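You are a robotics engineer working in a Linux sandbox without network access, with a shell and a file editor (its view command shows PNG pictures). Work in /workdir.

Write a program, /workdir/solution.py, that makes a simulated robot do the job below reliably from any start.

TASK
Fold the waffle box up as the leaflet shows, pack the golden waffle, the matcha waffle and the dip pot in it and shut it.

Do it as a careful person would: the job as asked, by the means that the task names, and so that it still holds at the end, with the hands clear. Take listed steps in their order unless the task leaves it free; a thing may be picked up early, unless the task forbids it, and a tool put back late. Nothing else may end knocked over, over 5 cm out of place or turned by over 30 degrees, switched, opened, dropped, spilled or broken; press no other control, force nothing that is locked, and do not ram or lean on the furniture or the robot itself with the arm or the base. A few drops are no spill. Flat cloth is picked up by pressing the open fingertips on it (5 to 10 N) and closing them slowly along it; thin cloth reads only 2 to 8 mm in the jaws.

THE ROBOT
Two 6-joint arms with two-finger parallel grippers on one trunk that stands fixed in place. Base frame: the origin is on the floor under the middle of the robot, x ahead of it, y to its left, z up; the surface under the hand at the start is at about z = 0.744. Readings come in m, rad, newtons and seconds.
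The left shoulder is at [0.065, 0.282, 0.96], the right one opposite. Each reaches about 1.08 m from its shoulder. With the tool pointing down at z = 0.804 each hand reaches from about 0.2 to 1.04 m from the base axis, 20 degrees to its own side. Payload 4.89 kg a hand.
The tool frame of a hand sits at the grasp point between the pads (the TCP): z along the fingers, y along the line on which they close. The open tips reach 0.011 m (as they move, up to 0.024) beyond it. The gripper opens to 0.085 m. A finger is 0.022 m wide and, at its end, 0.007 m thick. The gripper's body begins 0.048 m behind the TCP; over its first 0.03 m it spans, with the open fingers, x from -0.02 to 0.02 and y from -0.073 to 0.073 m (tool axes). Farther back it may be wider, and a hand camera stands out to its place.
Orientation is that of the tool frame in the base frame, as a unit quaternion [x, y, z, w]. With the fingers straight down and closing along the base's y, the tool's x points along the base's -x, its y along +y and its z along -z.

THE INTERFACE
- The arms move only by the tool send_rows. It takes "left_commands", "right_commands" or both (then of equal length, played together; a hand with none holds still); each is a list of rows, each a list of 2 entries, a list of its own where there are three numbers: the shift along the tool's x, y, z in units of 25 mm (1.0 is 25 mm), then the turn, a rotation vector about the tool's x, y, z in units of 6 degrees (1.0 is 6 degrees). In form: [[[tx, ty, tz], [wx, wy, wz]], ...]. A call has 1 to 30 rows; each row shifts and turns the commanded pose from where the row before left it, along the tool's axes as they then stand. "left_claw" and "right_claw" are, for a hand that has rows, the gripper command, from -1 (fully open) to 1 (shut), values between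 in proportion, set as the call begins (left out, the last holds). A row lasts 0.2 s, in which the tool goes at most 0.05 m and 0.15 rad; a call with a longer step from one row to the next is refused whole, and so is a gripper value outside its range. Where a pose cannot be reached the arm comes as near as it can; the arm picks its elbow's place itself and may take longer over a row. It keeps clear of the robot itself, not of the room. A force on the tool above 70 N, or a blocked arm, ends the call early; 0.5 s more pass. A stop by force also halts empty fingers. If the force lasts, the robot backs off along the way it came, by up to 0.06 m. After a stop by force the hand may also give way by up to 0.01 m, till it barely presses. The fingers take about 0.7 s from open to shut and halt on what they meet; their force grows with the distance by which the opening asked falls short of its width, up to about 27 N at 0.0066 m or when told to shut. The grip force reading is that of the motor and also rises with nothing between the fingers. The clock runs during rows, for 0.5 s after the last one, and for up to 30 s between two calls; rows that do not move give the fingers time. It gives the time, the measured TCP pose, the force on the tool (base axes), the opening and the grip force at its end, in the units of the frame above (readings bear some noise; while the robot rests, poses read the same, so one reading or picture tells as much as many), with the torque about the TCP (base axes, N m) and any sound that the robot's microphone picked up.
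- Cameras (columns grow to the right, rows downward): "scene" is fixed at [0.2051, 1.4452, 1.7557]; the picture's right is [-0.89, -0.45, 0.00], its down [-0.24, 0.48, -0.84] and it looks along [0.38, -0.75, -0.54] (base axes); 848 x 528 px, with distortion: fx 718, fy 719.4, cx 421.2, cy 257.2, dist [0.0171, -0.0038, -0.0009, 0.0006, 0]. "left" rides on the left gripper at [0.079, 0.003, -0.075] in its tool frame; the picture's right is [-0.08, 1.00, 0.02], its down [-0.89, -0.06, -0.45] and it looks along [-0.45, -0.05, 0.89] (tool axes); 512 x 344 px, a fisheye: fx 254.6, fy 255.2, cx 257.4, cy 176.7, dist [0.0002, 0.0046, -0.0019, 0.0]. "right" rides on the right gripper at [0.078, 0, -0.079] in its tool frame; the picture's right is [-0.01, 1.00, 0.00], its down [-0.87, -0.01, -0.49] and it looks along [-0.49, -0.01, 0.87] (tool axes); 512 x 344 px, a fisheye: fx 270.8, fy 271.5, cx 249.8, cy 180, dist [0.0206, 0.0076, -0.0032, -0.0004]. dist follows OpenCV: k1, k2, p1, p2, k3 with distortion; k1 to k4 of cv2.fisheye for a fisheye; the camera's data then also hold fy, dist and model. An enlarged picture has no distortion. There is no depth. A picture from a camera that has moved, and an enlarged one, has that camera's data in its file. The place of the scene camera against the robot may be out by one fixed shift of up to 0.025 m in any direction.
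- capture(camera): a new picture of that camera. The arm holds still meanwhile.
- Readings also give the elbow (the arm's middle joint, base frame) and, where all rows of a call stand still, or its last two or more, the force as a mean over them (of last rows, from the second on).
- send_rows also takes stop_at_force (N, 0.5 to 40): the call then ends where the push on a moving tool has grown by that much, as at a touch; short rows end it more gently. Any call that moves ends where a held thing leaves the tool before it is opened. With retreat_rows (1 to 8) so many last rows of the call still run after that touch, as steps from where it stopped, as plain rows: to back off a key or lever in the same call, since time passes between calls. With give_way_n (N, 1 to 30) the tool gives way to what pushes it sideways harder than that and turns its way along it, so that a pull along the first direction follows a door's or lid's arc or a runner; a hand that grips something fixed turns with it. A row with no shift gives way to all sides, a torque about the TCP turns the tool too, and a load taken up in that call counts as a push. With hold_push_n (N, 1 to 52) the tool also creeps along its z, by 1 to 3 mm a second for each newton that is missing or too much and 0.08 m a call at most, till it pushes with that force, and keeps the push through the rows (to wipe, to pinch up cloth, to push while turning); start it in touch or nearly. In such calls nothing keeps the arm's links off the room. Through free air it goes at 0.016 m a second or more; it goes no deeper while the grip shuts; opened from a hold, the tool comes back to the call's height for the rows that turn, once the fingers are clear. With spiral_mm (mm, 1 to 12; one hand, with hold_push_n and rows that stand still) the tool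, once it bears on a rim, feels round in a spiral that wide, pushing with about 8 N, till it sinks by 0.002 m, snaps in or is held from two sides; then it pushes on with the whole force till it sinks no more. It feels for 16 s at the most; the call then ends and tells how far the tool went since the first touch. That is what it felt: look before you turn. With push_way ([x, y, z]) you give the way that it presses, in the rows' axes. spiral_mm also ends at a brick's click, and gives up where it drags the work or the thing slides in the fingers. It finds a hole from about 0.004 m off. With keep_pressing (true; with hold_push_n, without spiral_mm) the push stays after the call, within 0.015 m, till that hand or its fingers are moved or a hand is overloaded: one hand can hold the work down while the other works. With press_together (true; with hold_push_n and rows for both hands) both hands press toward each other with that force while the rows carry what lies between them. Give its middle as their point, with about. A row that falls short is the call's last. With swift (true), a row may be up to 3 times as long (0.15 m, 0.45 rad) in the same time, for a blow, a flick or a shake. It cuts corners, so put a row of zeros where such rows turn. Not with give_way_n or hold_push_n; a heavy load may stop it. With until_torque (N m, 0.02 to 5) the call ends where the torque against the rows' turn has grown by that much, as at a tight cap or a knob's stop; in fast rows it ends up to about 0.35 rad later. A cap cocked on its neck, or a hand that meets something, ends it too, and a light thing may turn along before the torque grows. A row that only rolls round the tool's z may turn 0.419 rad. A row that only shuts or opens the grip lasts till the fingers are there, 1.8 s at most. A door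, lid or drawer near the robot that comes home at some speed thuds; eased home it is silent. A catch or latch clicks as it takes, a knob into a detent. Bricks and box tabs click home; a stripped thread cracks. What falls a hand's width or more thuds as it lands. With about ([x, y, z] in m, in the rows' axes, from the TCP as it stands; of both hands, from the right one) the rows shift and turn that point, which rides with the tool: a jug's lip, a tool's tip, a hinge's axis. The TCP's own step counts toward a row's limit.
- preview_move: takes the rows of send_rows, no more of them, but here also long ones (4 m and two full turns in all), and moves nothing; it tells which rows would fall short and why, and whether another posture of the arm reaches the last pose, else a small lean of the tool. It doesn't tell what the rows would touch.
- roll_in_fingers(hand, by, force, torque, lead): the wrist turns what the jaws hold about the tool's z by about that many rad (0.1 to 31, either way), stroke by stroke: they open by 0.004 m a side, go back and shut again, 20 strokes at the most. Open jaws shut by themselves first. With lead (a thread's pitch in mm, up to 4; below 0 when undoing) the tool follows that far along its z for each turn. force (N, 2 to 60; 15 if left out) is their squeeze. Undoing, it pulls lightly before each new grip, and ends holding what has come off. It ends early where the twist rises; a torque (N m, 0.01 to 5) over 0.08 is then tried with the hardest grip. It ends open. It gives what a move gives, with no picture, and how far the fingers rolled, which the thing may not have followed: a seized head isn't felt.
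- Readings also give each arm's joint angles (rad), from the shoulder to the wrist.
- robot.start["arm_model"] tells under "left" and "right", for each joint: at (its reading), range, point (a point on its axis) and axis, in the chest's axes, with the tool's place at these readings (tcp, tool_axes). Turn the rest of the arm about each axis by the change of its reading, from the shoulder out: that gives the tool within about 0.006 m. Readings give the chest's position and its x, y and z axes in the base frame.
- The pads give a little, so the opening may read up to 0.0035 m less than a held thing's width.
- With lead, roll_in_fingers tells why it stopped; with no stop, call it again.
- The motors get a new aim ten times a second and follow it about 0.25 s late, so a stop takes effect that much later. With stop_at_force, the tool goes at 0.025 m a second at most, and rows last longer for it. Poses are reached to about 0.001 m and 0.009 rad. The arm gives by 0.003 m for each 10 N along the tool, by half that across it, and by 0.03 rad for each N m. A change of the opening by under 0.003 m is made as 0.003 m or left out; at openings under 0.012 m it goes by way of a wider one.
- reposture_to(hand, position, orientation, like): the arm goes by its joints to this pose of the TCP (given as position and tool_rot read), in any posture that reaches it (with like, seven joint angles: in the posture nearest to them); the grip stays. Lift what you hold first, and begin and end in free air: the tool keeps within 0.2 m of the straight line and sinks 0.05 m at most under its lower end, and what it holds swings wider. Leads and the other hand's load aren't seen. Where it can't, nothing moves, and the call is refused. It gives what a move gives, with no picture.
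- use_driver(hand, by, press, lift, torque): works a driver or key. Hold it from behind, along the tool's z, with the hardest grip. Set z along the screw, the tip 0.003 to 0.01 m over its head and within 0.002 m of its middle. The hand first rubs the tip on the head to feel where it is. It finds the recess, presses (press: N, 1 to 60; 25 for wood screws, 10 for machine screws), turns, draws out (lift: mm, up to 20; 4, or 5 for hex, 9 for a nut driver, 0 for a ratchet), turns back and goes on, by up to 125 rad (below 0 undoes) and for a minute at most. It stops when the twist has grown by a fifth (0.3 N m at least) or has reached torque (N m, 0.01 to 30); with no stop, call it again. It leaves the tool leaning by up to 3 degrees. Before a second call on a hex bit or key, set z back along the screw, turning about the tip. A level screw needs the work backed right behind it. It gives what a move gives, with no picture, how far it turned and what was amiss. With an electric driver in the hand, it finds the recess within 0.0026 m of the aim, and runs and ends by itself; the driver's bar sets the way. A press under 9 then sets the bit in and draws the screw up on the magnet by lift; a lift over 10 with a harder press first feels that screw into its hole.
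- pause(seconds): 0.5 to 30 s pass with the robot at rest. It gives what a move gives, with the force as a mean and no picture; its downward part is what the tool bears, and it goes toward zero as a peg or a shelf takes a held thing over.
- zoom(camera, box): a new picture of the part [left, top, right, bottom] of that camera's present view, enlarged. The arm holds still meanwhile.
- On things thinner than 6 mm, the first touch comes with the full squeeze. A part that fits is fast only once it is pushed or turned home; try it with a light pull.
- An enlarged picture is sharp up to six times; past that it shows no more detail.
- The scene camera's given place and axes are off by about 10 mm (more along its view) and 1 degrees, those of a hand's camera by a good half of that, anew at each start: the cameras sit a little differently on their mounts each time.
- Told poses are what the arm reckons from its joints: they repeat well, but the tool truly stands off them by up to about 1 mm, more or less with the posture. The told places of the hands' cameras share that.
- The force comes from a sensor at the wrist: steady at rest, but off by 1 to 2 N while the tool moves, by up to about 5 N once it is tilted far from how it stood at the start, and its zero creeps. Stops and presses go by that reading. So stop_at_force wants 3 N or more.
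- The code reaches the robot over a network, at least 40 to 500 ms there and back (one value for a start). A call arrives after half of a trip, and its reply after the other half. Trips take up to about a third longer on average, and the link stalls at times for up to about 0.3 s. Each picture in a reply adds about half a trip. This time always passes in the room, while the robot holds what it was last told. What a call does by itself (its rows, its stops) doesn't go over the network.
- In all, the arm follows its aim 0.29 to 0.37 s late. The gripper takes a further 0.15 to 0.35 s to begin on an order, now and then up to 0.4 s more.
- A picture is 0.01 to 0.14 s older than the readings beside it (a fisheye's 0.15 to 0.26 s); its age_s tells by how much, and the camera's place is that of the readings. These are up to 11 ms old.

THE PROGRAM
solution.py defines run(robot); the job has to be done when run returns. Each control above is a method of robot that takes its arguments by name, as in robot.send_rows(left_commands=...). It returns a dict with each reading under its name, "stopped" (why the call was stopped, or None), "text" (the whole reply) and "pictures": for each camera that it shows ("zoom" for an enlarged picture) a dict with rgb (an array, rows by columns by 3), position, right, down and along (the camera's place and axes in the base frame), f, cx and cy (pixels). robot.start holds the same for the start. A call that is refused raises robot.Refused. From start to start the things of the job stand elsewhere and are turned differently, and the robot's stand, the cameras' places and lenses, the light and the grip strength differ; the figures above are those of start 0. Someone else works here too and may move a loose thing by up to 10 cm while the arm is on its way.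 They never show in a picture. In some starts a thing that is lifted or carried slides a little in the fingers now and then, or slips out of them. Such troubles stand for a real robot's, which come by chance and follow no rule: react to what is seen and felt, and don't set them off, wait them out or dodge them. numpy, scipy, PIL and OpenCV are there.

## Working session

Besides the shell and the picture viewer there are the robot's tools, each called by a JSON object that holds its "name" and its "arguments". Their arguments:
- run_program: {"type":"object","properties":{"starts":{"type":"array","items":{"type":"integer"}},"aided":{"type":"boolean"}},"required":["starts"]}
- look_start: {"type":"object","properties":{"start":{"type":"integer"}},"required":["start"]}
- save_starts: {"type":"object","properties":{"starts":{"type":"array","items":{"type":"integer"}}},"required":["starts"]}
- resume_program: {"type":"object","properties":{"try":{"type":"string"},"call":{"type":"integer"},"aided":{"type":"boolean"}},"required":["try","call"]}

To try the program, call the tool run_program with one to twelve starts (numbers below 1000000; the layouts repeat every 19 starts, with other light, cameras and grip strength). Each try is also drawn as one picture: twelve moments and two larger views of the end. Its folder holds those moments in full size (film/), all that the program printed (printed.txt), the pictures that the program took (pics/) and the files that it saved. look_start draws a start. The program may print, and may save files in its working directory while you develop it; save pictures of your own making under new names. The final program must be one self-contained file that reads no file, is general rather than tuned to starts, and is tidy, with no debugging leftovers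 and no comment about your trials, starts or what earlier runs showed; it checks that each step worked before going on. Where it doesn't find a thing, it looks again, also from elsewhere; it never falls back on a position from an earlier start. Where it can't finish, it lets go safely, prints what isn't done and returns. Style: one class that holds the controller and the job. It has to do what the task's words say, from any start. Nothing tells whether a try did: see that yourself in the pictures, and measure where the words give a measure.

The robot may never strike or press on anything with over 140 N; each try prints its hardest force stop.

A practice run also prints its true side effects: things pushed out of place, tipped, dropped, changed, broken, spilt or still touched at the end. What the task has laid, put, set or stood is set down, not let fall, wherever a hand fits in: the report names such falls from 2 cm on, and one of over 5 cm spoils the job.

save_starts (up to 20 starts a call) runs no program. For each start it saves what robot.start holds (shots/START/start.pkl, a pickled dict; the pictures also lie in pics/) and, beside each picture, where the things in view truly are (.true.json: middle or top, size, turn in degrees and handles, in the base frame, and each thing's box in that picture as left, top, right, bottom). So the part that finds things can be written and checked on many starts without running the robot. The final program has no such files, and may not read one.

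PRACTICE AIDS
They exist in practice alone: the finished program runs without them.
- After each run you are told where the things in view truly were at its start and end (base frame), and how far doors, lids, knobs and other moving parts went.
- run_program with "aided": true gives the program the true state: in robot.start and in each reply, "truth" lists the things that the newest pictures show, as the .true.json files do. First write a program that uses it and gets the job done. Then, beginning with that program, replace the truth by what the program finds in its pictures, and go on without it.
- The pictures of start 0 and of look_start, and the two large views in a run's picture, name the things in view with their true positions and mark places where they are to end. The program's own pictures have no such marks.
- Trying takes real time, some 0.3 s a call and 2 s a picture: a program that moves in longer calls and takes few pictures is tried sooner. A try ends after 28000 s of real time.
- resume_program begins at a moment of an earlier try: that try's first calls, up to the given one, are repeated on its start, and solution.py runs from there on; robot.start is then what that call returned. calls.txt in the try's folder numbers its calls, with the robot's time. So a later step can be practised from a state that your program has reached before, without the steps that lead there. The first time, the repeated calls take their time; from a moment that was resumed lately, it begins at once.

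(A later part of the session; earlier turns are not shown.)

```bash
cd /workdir && ls src dev tmp | head -120 && cat build.sh && cat src/a_model.py
```

```text
dev:
base.py
e1.py
e2.py
e3.py
r.py
r_close.py
vis.py
x1.py
x2.py
x3.py
x4.py

src:
a_model.py
b_motion.py
c_vision.py
dbg.py

tmp:
a.png
blank.png
dryrobot.py
g.png
g.py
geo.py
lay.py
log.txt
m0.png
m1.png
m2.png
m3.png
mont.py
r.py
room.py
rooms.pkl
sheet.png
t1.py
t2.py
t3.py
t4.py
t5.py
top.png
top.py
#!/bin/bash
cd /workdir
if [ "$1" = final ]; then cat src/[a-z]_*.py | grep -v '#dbg$' > solution.py
else cat src/[a-z]_*.py src/dbg.py "$@" > solution.py; fi
python3 -m py_compile solution.py
"""Fold a card waffle box, pack two waffles and a dip pot in it and shut it.

Lengths are in mm, angles in degrees and forces in N. Poses are 4 x 4 matrices. A place is
(x, y, z, yaw). The box frame has its origin on the table under the middle of the box's floor,
with y toward the lid and z up.
"""
from itertools import product
from types import SimpleNamespace

import cv2
import numpy as np
from numpy.linalg import inv, norm
from scipy.optimize import least_squares
from scipy.spatial.transform import Rotation

X, Y, Z = np.eye(3)
DOWN = np.diag([-1.0, 1.0, -1.0])
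HANDS = ('left', 'right')
OTHER = {'left': 'right', 'right': 'left'}
MIRROR = {'left': np.array([1.0, -1.0, 1.0]), 'right': np.ones(3)}
ARM_BASE = np.array([60.0, -420.0, 960.0])  # of the right arm; the left one is its mirror image
TIP = np.array([0.0, 0.0, 24.2])  # middle of the shut fingertips, in the tool frame
OPEN = 85.0
TABLE_GUESS = 744.0
REST_HEIGHT = 1160.0  # a hand at this height is above the leaflet and the counter
LEAFLET_WIDTH, LEAFLET_LENGTH, LEAFLET_SLOPE = 420.0, 304.0, 60.0
POT_HEIGHT, WAFFLE_HEIGHT, WAFFLE_RIM = 24.0, 21.0, 8.0
FOODS = ('golden waffle', 'matcha waffle', 'dip pot')


def cos(angle):
    return np.cos(np.radians(angle))


def sin(angle):
    return np.sin(np.radians(angle))


def vec(*values):
    return np.array(values, float)


def unit(v):
    return v / norm(v, axis=-1, keepdims=True)


def heading(v):
    return np.degrees(np.arctan2(v[..., 1], v[..., 0]))


def wrap(angle, period=360):
    return (angle + period / 2) % period - period / 2


def turn(axis, angle):
    return Rotation.from_rotvec(unit(axis) * np.radians(angle)).as_matrix()


def rigid(position, rotation=np.eye(3)):
    pose = np.eye(4)
    pose[:3, :3], pose[:3, 3] = rotation, position
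    return pose


def level(place):
    return rigid(place[:3], turn(Z, place[3]))


def apply(pose, points):
    return points @ pose[:3, :3].T + pose[:3, 3]


def tool(point, rotation, spot=TIP):
    """The tool pose that puts this spot of the tool at the point."""
    return rigid(point - rotation @ spot, rotation)


def tip_length(width):
    """How far the fingertips reach beyond the TCP at this opening."""
    return np.sqrt(57.5 ** 2 - (width / 2 - 5.7) ** 2) - 33


def blank_panels():
    """Each panel's parent and its outline on the flat blank; the first edge is its crease."""
    def both(*half):
        return [(-half[0][0], half[0][1]), *half, *[(-x, y) for x, y in half[:0:-1]]]

    panels = {
        'floor': (None, both((91.5, -76.5), (91.5, 76.5))),
        'front wall': ('floor', both((92.6, -76.5), (92.6, -129.6))),
        'wall top': ('front wall', both((92.6, -129.6), (92.6, -136.3))),
        'inner wall': ('wall top', both((88.5, -136.3), (85.5, -187.7), (67, -187.7), (65, -190.8),
                                        (36, -190.8), (34, -187.7))),
        'back wall': ('floor', both((91, 76.5), (91, 129.7))),
        'lid': ('back wall', both((86.8, 129.7), (86.8, 272.6))),
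        'flap': ('lid', both((81.3, 272.6), (69.8, 316.5))),
    }
    side = [(91.5, -73.3), (91.5, 73.3), (143.5, 73.3), (143.5, -73.3)]
    ear = [(94.2, 73.3), (142, 73.3), (142, 113.5), (132.2, 133.2), (94.2, 133.2)]
    wing = [(86.8, 265.3), (86.8, 136), (95, 137.5), (104.3, 143.2), (113, 152.8), (122, 166.5),
            (130.8, 184.5), (130.8, 248)]
    for word, sx in (('left', -1), ('right', 1)):
        panels[word + ' side'] = ('floor', side * vec(sx, 1))
        panels[word + ' front ear'] = (word + ' side', ear * vec(sx, -1))
        panels[word + ' back ear'] = (word + ' side', ear * vec(sx, 1))
        panels[word + ' wing'] = ('lid', wing * vec(sx, 1))
    made = {}
    for name, (parent, outline) in panels.items():
        corners = np.c_[outline, np.full(len(outline), 1.5)]
        out = unit(np.cross(corners[1] - corners[0], Z))
        sense = np.sign((corners.mean(0) - corners[0]) @ out)
        rim, normals = [], []
        for a, b in zip(corners[1:], np.roll(corners, -1, 0)[1:]):
            count = int(norm(b - a) / 4.5)
            rim += [a + (b - a) * (k + 0.5) / count for k in range(count)]
            normals += [-sense * unit(np.cross(b - a, Z))] * count
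        mask = cv2.fillPoly(np.zeros((700, 700), np.uint8), [np.int32(corners[:, :2] + 350.5)], 1)
        made[name] = SimpleNamespace(parent=parent, corners=corners, hinge=corners[:2].mean(0),
                                     out=sense * out, rim=np.array(rim), normals=np.array(normals),
                                     mask=mask > 0)
    return made


PANELS = blank_panels()


def panel_poses(box, angles):
    """What takes each panel from the flat blank to where it is at these fold angles."""
    poses = {None: box}
    for name, panel in PANELS.items():
        rotation = turn(np.cross(panel.out, Z), angles.get(name, 0))
        poses[name] = poses[panel.parent] @ tool(panel.hinge, rotation, panel.hinge)
    del poses[None]
    return poses


def wrist_axes(position, z):
    """Wrist centre, outward and sideways axes of the arm's plane, and the last link's axis."""
    wrist = position - 242 * z
    v = wrist - ARM_BASE
    pan = heading(v) - np.degrees(np.arcsin(134 / np.maximum(norm(v[:, :2], axis=1), 135)))
    out = np.c_[cos(pan), sin(pan), 0 * pan]
    side = np.cross(Z, out)
    return wrist, out, side, unit(np.cross(z, side))


def stances(hand, poses):
    """Poses as (position, direction of the fingers, roll of the last joint)."""
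    x, z, position = (poses[:, :3, k] * MIRROR[hand] for k in (0, 2, 3))
    back = -wrist_axes(position, z)[3]
    roll = np.degrees(np.arctan2((np.cross(back, x) * z).sum(1), (back * x).sum(1)))
    return np.c_[poses[:, :3, 3], poses[:, :3, 2], roll]


def stance_poses(hand, rows):
    z, roll = unit(rows[:, 3:6]) * MIRROR[hand], rows[:, 6:]
    back = -wrist_axes(rows[:, :3] * MIRROR[hand], z)[3]
    x, z = (back * cos(roll) + np.cross(z, back) * sin(roll)) * MIRROR[hand], z * MIRROR[hand]
    poses = np.tile(np.eye(4), (len(rows), 1, 1))
    poses[:, :3] = np.stack([x, np.cross(z, x), z, rows[:, :3]], 2)
    return poses


def arm_shape(hand, poses, width):
    """Balls round the arm at each pose (the fingers' first), and what it has to spare in reach."""
    poses = np.reshape(poses, (-1, 4, 4))
    z, position = (poses[:, :3, k] * MIRROR[hand] for k in (2, 3))
    wrist, out, side, link = wrist_axes(position, z)
    knuckle = wrist - 100 * link
    cuff = knuckle - 127 * side
    far, high = ((cuff - ARM_BASE) * out).sum(1), cuff[:, 2] - ARM_BASE[2]
    span = np.hypot(far, high)
    rise = np.arctan2(high, far) + np.arccos(np.clip((26961 + span ** 2) / (850 * span), -1, 1))
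    elbow = ARM_BASE + 425 * (np.cos(rise)[:, None] * out + np.sin(rise)[:, None] * Z) + 7 * side
    tip, half = tip_length(width), width / 2
    gripper = [((0, s * (half + 4), tip - 8), (0, s * (half + 12), tip - 36), 12, 3) for s in (-1, 1)]
    gripper += [((0, s * (half + 17), tip - 53), (0, s * (47 + half / 4), tip - 90), 17, 3) for s in (-1, 1)]
    gripper += [((0, -17, -80), (0, 17, -80), 29, 2), ((-40, 0, -112), (-40, 0, -95), 21, 2),
                ((0, 0, -112), (0, 0, -130), 40, 2), ((55, 0, -112), (82, 0, -99), 20, 2)]
    arm = [(position - 155 * z, wrist - 20 * z, 41, 5), (wrist + 10 * link, knuckle - 10 * link, 42, 5),
           (knuckle, cuff - 35 * side, 43, 6), (cuff, elbow, 43, 11),
           (elbow + 131 * side, ARM_BASE + 138 * side, 60, 8)]
    local = np.concatenate([np.linspace(a, b, n) for a, b, _, n in gripper])
    centres = [local @ poses[:, :3, :3].transpose(0, 2, 1) + poses[:, None, :3, 3]]
    centres += [np.linspace(a, b, n, axis=1) * MIRROR[hand] for a, b, _, n in arm]
    radii = np.concatenate([[radius] * n for _, _, radius, n in gripper + arm])
    spare = np.minimum(np.minimum(810 - span, span - 200), 2 * (172 - abs(stances(hand, poses)[:, 6])))
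    return SimpleNamespace(centres=np.concatenate(centres, 1), radii=radii, spare=spare)


def arm_gaps(shape, other):
    """The least distance from each pose of one arm to any pose of the other."""
    a, b = shape.centres, other.centres.reshape(-1, 3)
    squares = (a * a).sum(2)[..., None] + (b * b).sum(1) - 2 * a @ b.T
    gaps = np.sqrt(np.maximum(squares, 0)) - np.tile(other.radii, len(other.centres))
    return (gaps.min(2) - shape.radii).min(1)


def block_gaps(points, blocks):
    """The distance of each point from the nearest block, given as (pose, half sizes)."""
    gaps = np.full(points.shape[:-1], 1e3)
    for pose, half in blocks:
        beyond = abs((points - pose[:3, 3]) @ pose[:3, :3]) - half
        gaps = np.minimum(gaps, norm(np.maximum(beyond, 0), axis=-1) + np.minimum(beyond.max(-1), 0))
    return gaps


def project(lens, eye, points):
    """Pixels of points, for a camera with this lens at the pose eye."""
    x, y, z = np.moveaxis((points - eye[:3, 3]) @ eye[:3, :3], -1, 0)
    k = lens.get('dist')
    if lens.get('model') == 'fisheye':
        radius = np.hypot(x, y) + 1e-9
        theta = np.minimum(np.arctan2(radius, z), 1.4)
        scale = theta * np.polyval([k[3], k[2], k[1], k[0], 1], theta ** 2) / radius
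        u, v = x * scale, y * scale
    else:
        u, v = (np.clip(c / np.maximum(z, 1), -1.5, 1.5) for c in (x, y))
        if k is not None:
            r2 = u * u + v * v
            scale = np.polyval([k[4], k[1], k[0], 1], r2)
            u, v = (u * scale + 2 * k[2] * u * v + k[3] * (r2 + 2 * u * u),
                    v * scale + 2 * k[3] * u * v + k[2] * (r2 + 2 * v * v))
    return np.stack([lens['f'] * u + lens['cx'], lens.get('fy', lens['f']) * v + lens['cy']], -1)


def sample(image, pixels):
    """The image's values between its pixels."""
    grid = np.float32(pixels).reshape(-1, pixels.shape[-2], 2)
    values = cv2.remap(image, grid, None, cv2.INTER_LINEAR, borderMode=cv2.BORDER_REPLICATE)
    return values.reshape(pixels.shape[:-1] + image.shape[2:])


class WaffleBoxJob:
    """The controller and the job. A step that goes wrong raises RuntimeError."""

    def __init__(self, robot):
        self.robot = robot
        self.reply = robot.start
        self.aim = {hand: self.pose(hand) for hand in HANDS}
        self.grip = {hand: self.width(hand) for hand in HANDS}
        self.tare = {hand: np.zeros(3) for hand in HANDS}
        self.lens, self.mount = {}, {}
        self.trim = {camera: np.eye(4) for camera in HANDS + ('scene',)}
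        self.place = vec(0, 0, TABLE_GUESS, 0)
        self.angles = {}
        self.corner = None  # the table's front right corner, with x into the table
        self.leaflet = None  # the middle of the leaflet's lower edge, with x to its back
        self.foods = {}
        self.holder = None  # the hand that holds the box down, and its pose in the box frame

    @property
    def box(self):
        return level(self.place)
```

```bash
cd /workdir && cat src/b_motion.py && cat src/dbg.py && cat tmp/dryrobot.py
```

```text
    # ------------------------------------------------------------------ moving

    def pose(self, hand):
        rotation = Rotation.from_quat(self.reply[hand + '_tool_rot']).as_matrix()
        return rigid(1000 * np.array(self.reply[hand + '_position']), rotation)

    def width(self, hand):
        return 1000 * self.reply[hand + '_gripper_width']

    def force(self, hand):
        """The force on the tool since it was last in free air, in the box's axes."""
        return (self.reply[hand + '_ft_force'] - self.tare[hand]) @ self.box[:3, :3]

    def spot(self, hand, spot=TIP):
        """Where a spot of the tool is, in the box frame."""
        return apply(inv(self.box) @ self.pose(hand), spot)

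    def move(self, paths, step=40, grip=None, wait=1, **options):
        """Take the hands together through their lists of poses. Returns why they stopped, if so."""
        self.grip.update(grip or {})
        tracks = {hand: [self.aim[hand]] for hand in paths}
        for goals in zip(*paths.values()):
            legs = [inv(track[-1]) @ goal for track, goal in zip(tracks.values(), goals)]
            legs = [(leg[:3, 3], Rotation.from_matrix(leg[:3, :3]).as_rotvec()) for leg in legs]
            count = 1 + int(max(max(norm(shift) / step, norm(spin) / 0.14) for shift, spin in legs))
            for track, (shift, spin) in zip(tracks.values(), legs):
                track += [track[-1] @ rigid(shift * t, Rotation.from_rotvec(spin * t).as_matrix())
                          for t in np.arange(1, count + 1) / count]
        for track in tracks.values():
            track += track[-1:] * wait
        for first in range(0, len(track) - 1, 30):
            call = dict(options)
            for hand in tracks:
                part = tracks[hand][first:first + 31]
                rows = [inv(a) @ b for a, b in zip(part, part[1:])]
                call[hand + '_commands'] = [
                    [np.round(row[:3, 3] / 25, 7).tolist(),
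                     np.round(Rotation.from_matrix(row[:3, :3]).as_rotvec(degrees=True) / 6, 7).tolist()]
                    for row in rows]
                if first == 0 and hand in (grip or {}):
                    call[hand + '_claw'] = float(np.clip(1 - 2 * grip[hand] / OPEN, -1, 1))
            self.reply = self.robot.send_rows(**call)
            self.heard_log()  #dbg
            stopped = self.reply['stopped'] or ('out of reach' if 'short by' in self.reply['text'] else None)
            for hand in tracks:
                self.aim[hand] = self.pose(hand) if stopped else tracks[hand][first:first + 31][-1]
            if stopped:
                return stopped
        return None

    def run_path(self, hand, path, width=None, **options):
        """Take one hand through poses in the box frame."""
        grip = None if width is None else {hand: width}
        stopped = self.move({hand: [self.box @ pose for pose in path]}, grip=grip, **options)
        if stopped:
            raise RuntimeError(f'the {hand} arm stopped: {stopped}')

    def nudge(self, hand, shift, **options):
        self.run_path(hand, [rigid(shift) @ inv(self.box) @ self.aim[hand]], **options)

    def set_grip(self, hand, width):
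        self.move({hand: [self.aim[hand]]}, grip={hand: width}, wait=4)

    def pause(self, seconds):
        self.reply = self.robot.pause(seconds=seconds)

    def leaflet_sheet(self):
        """The pose of the leaflet's middle, with x up the sheet and z out of its face."""
        return level(self.leaflet) @ rigid(0, turn(Y, -LEAFLET_SLOPE)) @ rigid(X * LEAFLET_LENGTH / 2)

    def room_blocks(self):
        """Table, leaflet, counter and its shelf; until these are found, all as low as the leaflet."""
        if self.leaflet is None:
            return [(rigid((1300, 0, self.place[2])), vec(1000, 3000, LEAFLET_LENGTH * sin(LEAFLET_SLOPE)))]
        return [(rigid((0, 0, self.place[2] - 500)), vec(3000, 3000, 500)),
                (self.leaflet_sheet(), vec(LEAFLET_LENGTH, LEAFLET_WIDTH, 0) / 2 + 6),
                (level(self.corner) @ rigid((0, -500, 0)), vec(3000, 500, 370)),
                (level(self.corner) @ rigid((0, -500, 350)), vec(3000, 612, 28))]

    def card_blocks(self, **changes):
        poses = panel_poses(self.box, {**self.angles, **changes})
        return [(poses[name] @ rigid((panel.corners.min(0) + panel.corners.max(0)) / 2),
                 np.ptp(panel.corners, axis=0) / 2 + 1.5 * Z) for name, panel in PANELS.items()]

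    def food_blocks(self, but=None):
        return [(level(food.place) @ rigid(Z * food.size[2] / 2), food.size / 2)
                for name, food in self.foods.items() if name != but]

    def shape(self, hand):
        return arm_shape(hand, self.pose(hand), self.width(hand))

    @staticmethod
    def clearance(shape, blocks, other=None, skip=0):
        """Room to spare at each pose of an arm, not counting its first balls (skip)."""
        gaps = (block_gaps(shape.centres[:, skip:], blocks) - shape.radii[skip:]).min(1)
        if other is not None:
            gaps = np.minimum(gaps, arm_gaps(shape, other))
        return np.minimum(gaps, shape.spare)

    def route(self, hand, goal, width):
        """Poses on a free way to the goal, and the most by which they lack clearance."""
        start, end, rest = stances(hand, np.array([self.aim[hand], goal, self.rest_pose(hand)]))
        blocks = self.room_blocks() + self.card_blocks() + self.food_blocks()
        other = self.shape(OTHER[hand])
        random = np.random.default_rng(0)

        def raised(stance, height):
            return np.r_[stance[:2], max(stance[2], self.place[2] + height), stance[3:]]

        def ways():
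            for height in (0, 120, 180, 250, 320):
                yield start, raised(start, height), raised(end, height), end
            for _ in range(120):
                via = random.dirichlet((1, 1, 1)) @ np.array([start, end, rest])
                via += random.normal(size=7) * (60, 60, 40, 0.25, 0.25, 0, 30)
                heights = random.uniform(60, 280, 3)
                yield start, raised(start, heights[0]), raised(via, heights[1]), raised(end, heights[2]), end

        best = None
        for way in ways():
            rows = [start]
            for a, b in zip(way, way[1:]):
                steps = norm(b[:3] - a[:3]) / 38, norm(b[3:6] - a[3:6]) / 0.12, abs(b[6] - a[6]) / 7
                if max(steps) > 0:
                    rows += [*np.linspace(a, b, int(max(steps)) + 2)[1:], b]
            poses = stance_poses(hand, np.array(rows))
            gaps = self.clearance(arm_shape(hand, poses, width), blocks, other)
            count = np.arange(len(gaps))
            wanted = np.minimum(15, np.minimum(gaps[0] + 2 * count, gaps[-1] + 2 * count[::-1]))
            lack = (wanted - gaps).max()
            if best is None or lack < best[1]:
                best = poses, lack
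            if lack < 2:
                break
        return best

    def travel(self, hand, goal, width=None):
        """Go through free air to a pose in the base frame."""
        width = self.grip[hand] if width is None else width
        if width < self.grip[hand]:
            self.set_grip(hand, width)
        poses, lack = self.route(hand, goal, width)
        self.note('travel', hand, len(poses), 'lack %.1f' % lack) if lack > 2 else 0  #dbg
        if lack > 11:
            raise RuntimeError(f'the {hand} arm has no free way')
        stopped = self.move({hand: poses}, grip={hand: width}, wait=2)
        if stopped:
            raise RuntimeError(f'the {hand} arm stopped: {stopped}')
        if norm(self.pose(hand)[:3, 3] - goal[:3, 3]) > 3.5:
            self.note('resync', hand, self.pose(hand)[:3, 3] - goal[:3, 3])  #dbg
            self.aim[hand] = self.pose(hand)
            self.move({hand: [goal]}, wait=2)
        self.tare[hand] = np.array(self.reply[hand + '_ft_force'])

    def rest_pose(self, hand):
        """A pose near the arm's base, swung as far from the box as the room allows."""
        base = ARM_BASE * MIRROR[hand]
        poses = []
        for swing in range(50 if hand == 'left' or self.corner is not None else 0, -30, -10):
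            rotation = turn(Z, heading(self.place[:3] - base) - swing * MIRROR[hand][1])
            poses.append(rigid(base + rotation @ vec(420, 0, REST_HEIGHT - base[2]), rotation @ DOWN))
        gaps = self.clearance(arm_shape(hand, poses, OPEN), self.room_blocks())
        return poses[np.argmax(np.minimum(gaps, 60))]

    def park(self, hand):
        goal = self.rest_pose(hand)
        if norm(self.aim[hand][:3, 3] - goal[:3, 3]) > 30:
            self.travel(hand, goal)



import pickle, time, traceback
np.set_printoptions(suppress=True, linewidth=200, precision=1)
_f = open('log.txt', 'w')
def _note(s, *a): print('%.0f' % s.reply.get('time_s', 0), *a, file=_f, flush=True)
def _heard(s):
    ex = [l for l in s.reply['text'].split('\n') if l and not l.startswith(('left_', 'right_', 'chest', 'time_s', 'stops so')) and 'joints allow' not in l]
    if ex: s.note('>>', [e[:150] for e in ex])
def _truth(s, name, r=None):
    for t in (r or s.reply).get('truth', []):
        if t['name'] == name: return t
def _box_error(s):
    t = s.truth('waffle box')
    if not t: return ''
    return 'true-est %s yaw %.1f t%g' % (apply(inv(s.box), np.array(t['centre']) * 1e3) - 1.5 * Z, wrap(t['yaw'] - s.place[3]), t['tilt'])
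def _true_angles(s):
    return ' '.join(''.join(w[0] for w in t['name'].split()[2:]).upper() + '=%g' % t['now'] for t in sorted(s.reply.get('truth', []), key=lambda t: t['name']) if 'now' in t and abs(t['now'] - s.last.get(t['name'], 0)) > .7 and not s.last.update({t['name']: t['now']}))
def _log(s, tag, h, spot=TIP):
    s.note(tag, h[0], 'at', s.spot(h, spot), 'err', (s.pose(h) - s.aim[h])[:3, 3] @ s.box[:3, :3], 'F', s.force(h), 'w%.1f' % s.width(h), s.true_angles(), s.box_error())
def _keep(s, view):
    s.kept = getattr(s, 'kept', 0) + 1
    state = {k: v for k, v in s.__dict__.items() if k not in ('robot', 'reply', 'lens', 'mask')}
    v = dict(view.__dict__); v.pop('rgb'); v['lens'] = dict(v['lens'])
    pickle.dump((v, state, s.reply.get('truth')), open('view%03d.pkl' % s.kept, 'wb'))
    s.note('view', s.kept, view.camera)
for _k, _v in dict(note=_note, heard_log=_heard, truth=_truth, box_error=_box_error, true_angles=_true_angles, log=_log, keep=_keep, last={}).items():
    setattr(WaffleBoxJob, _k, _v)

def run(robot):
    s = WaffleBoxJob(robot)
    try: trial(s)
    except Exception: s.note(traceback.format_exc()[-900:])
ROOMS_=[[[749.0, 220.0, 744.0, -37.0], [636.7, -574.4, 744.0, 2.0], [995.9, 163.4, 744.0, -13.8]], [[839.0, 11.0, 741.0, 169.0], [593.5, -650.4, 741.0, 1.0], [1024.9, -15.9, 741.0, -9.1]], [[812.0, 155.0, 748.0, 7.0], [997.9, -439.7, 748.0, 33.0], [1068.1, 319.8, 748.0, 34.5]], [[778.0, -195.0, 748.0, -24.0], [519.5, -725.8, 748.0, -7.5], [1050.3, -45.6, 748.0, -21.8]], [[775.0, 21.0, 741.0, -175.0], [596.0, -668.6, 741.0, 0.5], [1006.0, -180.5, 741.0, 4.2]], [[829.0, 152.0, 734.0, 31.0], [714.0, -547.0, 734.0, 11.5], [1058.5, 101.3, 734.0, 14.9]], [[777.0, 12.0, 732.0, -2.0], [604.2, -712.2, 732.0, -2.5], [962.9, -20.4, 732.0, -5.5]], [[702.0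, 353.0, 733.0, 53.0], [904.6, -147.4, 733.0, 39.5], [858.1, 542.9, 733.0, 41.0]], [[786.0, 224.0, 745.0, 158.0], [650.0, -580.0, 745.0, 1.5], [1000.0, 150.0, 745.0, 1.0]], [[703.0, 255.0, 741.0, 20.0], [930.0, -350.0, 741.0, 29.0], [994.9, 341.5, 741.0, 44.0]], [[805.0, 22.0, 732.0, 149.0], [451.6, -680.2, 732.0, -12.5], [960.5, -159.5, 732.0, -21.1]], [[760.0, 197.0, 733.0, 12.0], [703.2, -558.7, 733.0, 11.0], [1038.8, 46.6, 733.0, -4.8]], [[779.0, -97.0, 738.0, 157.0], [456.4, -810.0, 738.0, -11.5], [1008.6, -226.4, 738.0, -12.6]], [[849.0, -61.0, 749.0, 157.0], [518.9, -774.1, 749.0, -11.0], [1025.0, -254.6, 749.0, -27.5]], [[752.0, 183.0, 742.0, 29.0], [689.8, -560.8, 742.0, 6.5], [1120.5, 126.0, 742.0, 8.4]], [[809.0, 232.0, 735.0, 155.0], [763.0, -507.8, 735.0, 10.5], [1144.9, 171.8, 735.0, 10.9]], [[756.0, -2.0, 745.0, -1.0], [677.1, -598.1, 745.0, 7.0], [1012.1, 15.0, 745.0, 3.2]], [[827.0, 318.0, 739.0, 36.0], [787.3, -422.5, 739.0, 15.0], [1042.5, 231.4, 739.0, 21.0]], [[754.0, 427.0, 742.0, 77.0], [898.5, -88.9, 742.0, 42.5], [880.6, 605.7, 742.0, 35.8]]]
def true_foods(s,r=None):
    for n in FOODS:
        t=s.truth(n,r)
        if t: s.foods[n]=SimpleNamespace(place=vec(t['centre'][0]*1e3,t['centre'][1]*1e3,t['foot_top_z'][0]*1e3,t['yaw']),size=np.array(t['size'])*1e3)
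def true_place(s):
    t=s.truth('waffle box'); s.place=np.r_[np.array(t['centre'])*1e3-1.5*Z,t['yaw']]; s.place[:3]=apply(s.box,.8*Y)
def cheat(s):
    for h in HANDS: s.view(h,s.robot.start['pictures'][h])
    true_place(s); true_foods(s)
    _,s.corner,s.leaflet=map(np.array,min(ROOMS_,key=lambda r:norm(r[0][:2]-s.place[:2])+abs(wrap(r[0][3]-s.place[3]))))
    s.corner[2]=s.leaflet[2]=s.place[2]
import os,sys,pickle,json,time,types
os.chdir('/workdir/tmp'); exec(open('/workdir/solution.py').read())
class Dry:
    def __init__(s,i):
        s.start=pickle.load(open(f'/workdir/shots/{i}/start.pkl','rb'))
        T={}
        for c in ['scene','left','right']:
            for t in json.load(open(f'/workdir/shots/{i}/pics/000_{c}.true.json'))['things']: T[t['name']]=t
        s.start['truth']=list(T.values()); s.r=dict(s.start); s.r['text']=''; s.r['stopped']=None; s.calls=0
    def send_rows(s,**k):
        r=dict(s.r); s.calls+=1
        for h in HANDS:
            if h+'_commands' in k:
                p=np.array(r[h+'_position']); R=Rotation.from_quat(r[h+'_tool_rot'])
                for t,w in k[h+'_commands']:
                    assert norm(t)<=2 and norm(w)*6<=8.59
                    p=p+R.apply(t)*.025; R=R*Rotation.from_rotvec(np.radians(6)*np.array(w))
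                r[h+'_position']=p; r[h+'_tool_rot']=R.as_quat(); n=len(k[h+'_commands'])
                if h+'_claw' in k: r[h+'_gripper_width']=(1-k[h+'_claw'])*.0425
        r['time_s']+=n*.2+.8; s.r=r; return r
    def pause(s,seconds): s.r['time_s']+=seconds; return s.r
    def capture(s,camera):
        p=dict(s.start['pictures'][camera])
        if camera!='scene':
            T=[rigid(r[camera+'_position'],Rotation.from_quat(r[camera+'_tool_rot']).as_matrix()) for r in (s.start,s.r)]; T=T[1]@inv(T[0])
            p['position']=apply(T,np.array(p['position']))
            for k in ('right','down','along'): p[k]=T[:3,:3]@p[k]
        return {'pictures':{camera:p}}
def topmap(s,views,extra=()):
    g=s.table_grid(); acc=np.zeros(g.shape); n=np.zeros(g.shape[:2])+1e-6
    for v in views:
        m=s.in_sight(v,g); acc+=sample(v.rgb,project(v.lens,v.eye,g))*m[...,None]; n+=m
    im=np.uint8(np.clip(acc/n[...,None]*1.2,0,255))[:,:,::-1].copy()
    def poly(P,c,cl=False): cv2.polylines(im,[np.int32((P[:,:2]-g[0,0,:2])/4*16)],cl,c,1,cv2.LINE_AA,4)
    if s.corner is not None: poly(apply(level(s.corner),vec((600,0,0),(0,0,0),(0,1200,0))),(0,0,255))
    if s.leaflet is not None: poly(apply(level(s.leaflet),vec((60,210,0),(0,210,0),(0,-210,0),(60,-210,0))),(255,0,0))
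    for f in s.foods.values(): poly(apply(level(f.place),vec((1,1,0),(1,-1,0),(-1,-1,0),(-1,1,0))*f.size/2),(255,255,0),True)
    for pl in extra:
        for p in PANELS.values(): poly(apply(level(pl),p.corners),(0,255,0),True)
    return im.transpose(1,0,2)[::-1,::-1][40:280,30:460].copy()
def mosaic(ims,c,name='m0.png'):
    ims=list(ims)
    while len(ims)%c: ims.append(ims[0]*0)
    cv2.imwrite(name,np.vstack([np.hstack(ims[k:k+c]) for k in range(0,len(ims),c)]))
def load(run,k):
    v,state,truth=pickle.load(open(f'/workdir/runs/{run}/view%03d.pkl'%k,'rb'))
    v=SimpleNamespace(**v); v.rgb=np.float32(v.lens['rgb']); return v,state,truth
def restore(run,k):
    v,state,truth=load(run,k); s=WaffleBoxJob(Dry(0)); s.__dict__.update(state); s.reply=dict(truth=truth or [],time_s=0); s.note=print; s.keep=lambda v:0; return s,v
ROOMS=pickle.load(open('/workdir/tmp/rooms.pkl','rb'))
def job(i,quiet=True):
    s=WaffleBoxJob(Dry(i)); s.keep=lambda v:0; s.note=(lambda *a:0) if quiet else print
    for h in HANDS: s.view(h)
    s.place,s.corner,s.leaflet=[np.array(a,float) for a in ROOMS[i%19]]
    t=s.truth('waffle box'); s.place=np.r_[np.array(t['centre'])*1e3-1.5*Z,t['yaw']]
    for n in FOODS:
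        t=s.truth(n)
        if t: s.foods[n]=SimpleNamespace(place=vec(t['centre'][0]*1e3,t['centre'][1]*1e3,s.place[2],t['yaw']),size=np.array(t['size'])*1e3)
    return s
def sketch(s,extra=(),text='',arms=()):
    im=np.full((250,380,3),40,np.uint8)
    px=lambda P:np.int32(np.c_[(950-P[:,1])/4.5,(1300-P[:,0])/4.5]*16)
    def poly(P,c,cl=False): cv2.polylines(im,[px(P)],cl,c,1,cv2.LINE_AA,4)
    poly(apply(level(s.corner),vec((700,0,0),(0,0,0),(0,1200,0),(700,1200,0))),(0,0,255),True)
    poly(apply(level(s.leaflet),vec((150,210,0),(0,210,0),(0,-210,0),(150,-210,0))),(255,255,255),True)
    for n,f in s.foods.items(): poly(apply(level(f.place),vec((1,1,0),(1,-1,0),(-1,-1,0),(-1,1,0))*f.size/2),{'g':(0,160,255),'m':(0,200,100),'d':(255,255,255)}[n[0]],True)
    for pl,c in [(s.place,(120,160,200))]+[(e,(0,255,0)) for e in extra]:
        for p in PANELS.values(): poly(apply(level(pl),p.corners),c,True)
    for a in arms:
        for c,r in zip(a.centres[0],a.radii): cv2.circle(im,tuple(int(v) for v in px(c[None])[0]),int(r/4.5*16),(255,200,100),1,cv2.LINE_AA,4)
    for h in HANDS: poly(ARM_BASE*MIRROR[h]+927*np.c_[cos(np.arange(-90,91,5)),sin(np.arange(-90,91,5)),np.zeros(37)],(90,90,90))
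    cv2.putText(im,text,(3,243),0,.45,(255,255,255),1,cv2.LINE_AA); im[:,-1]=im[-1]=150
    return im
```

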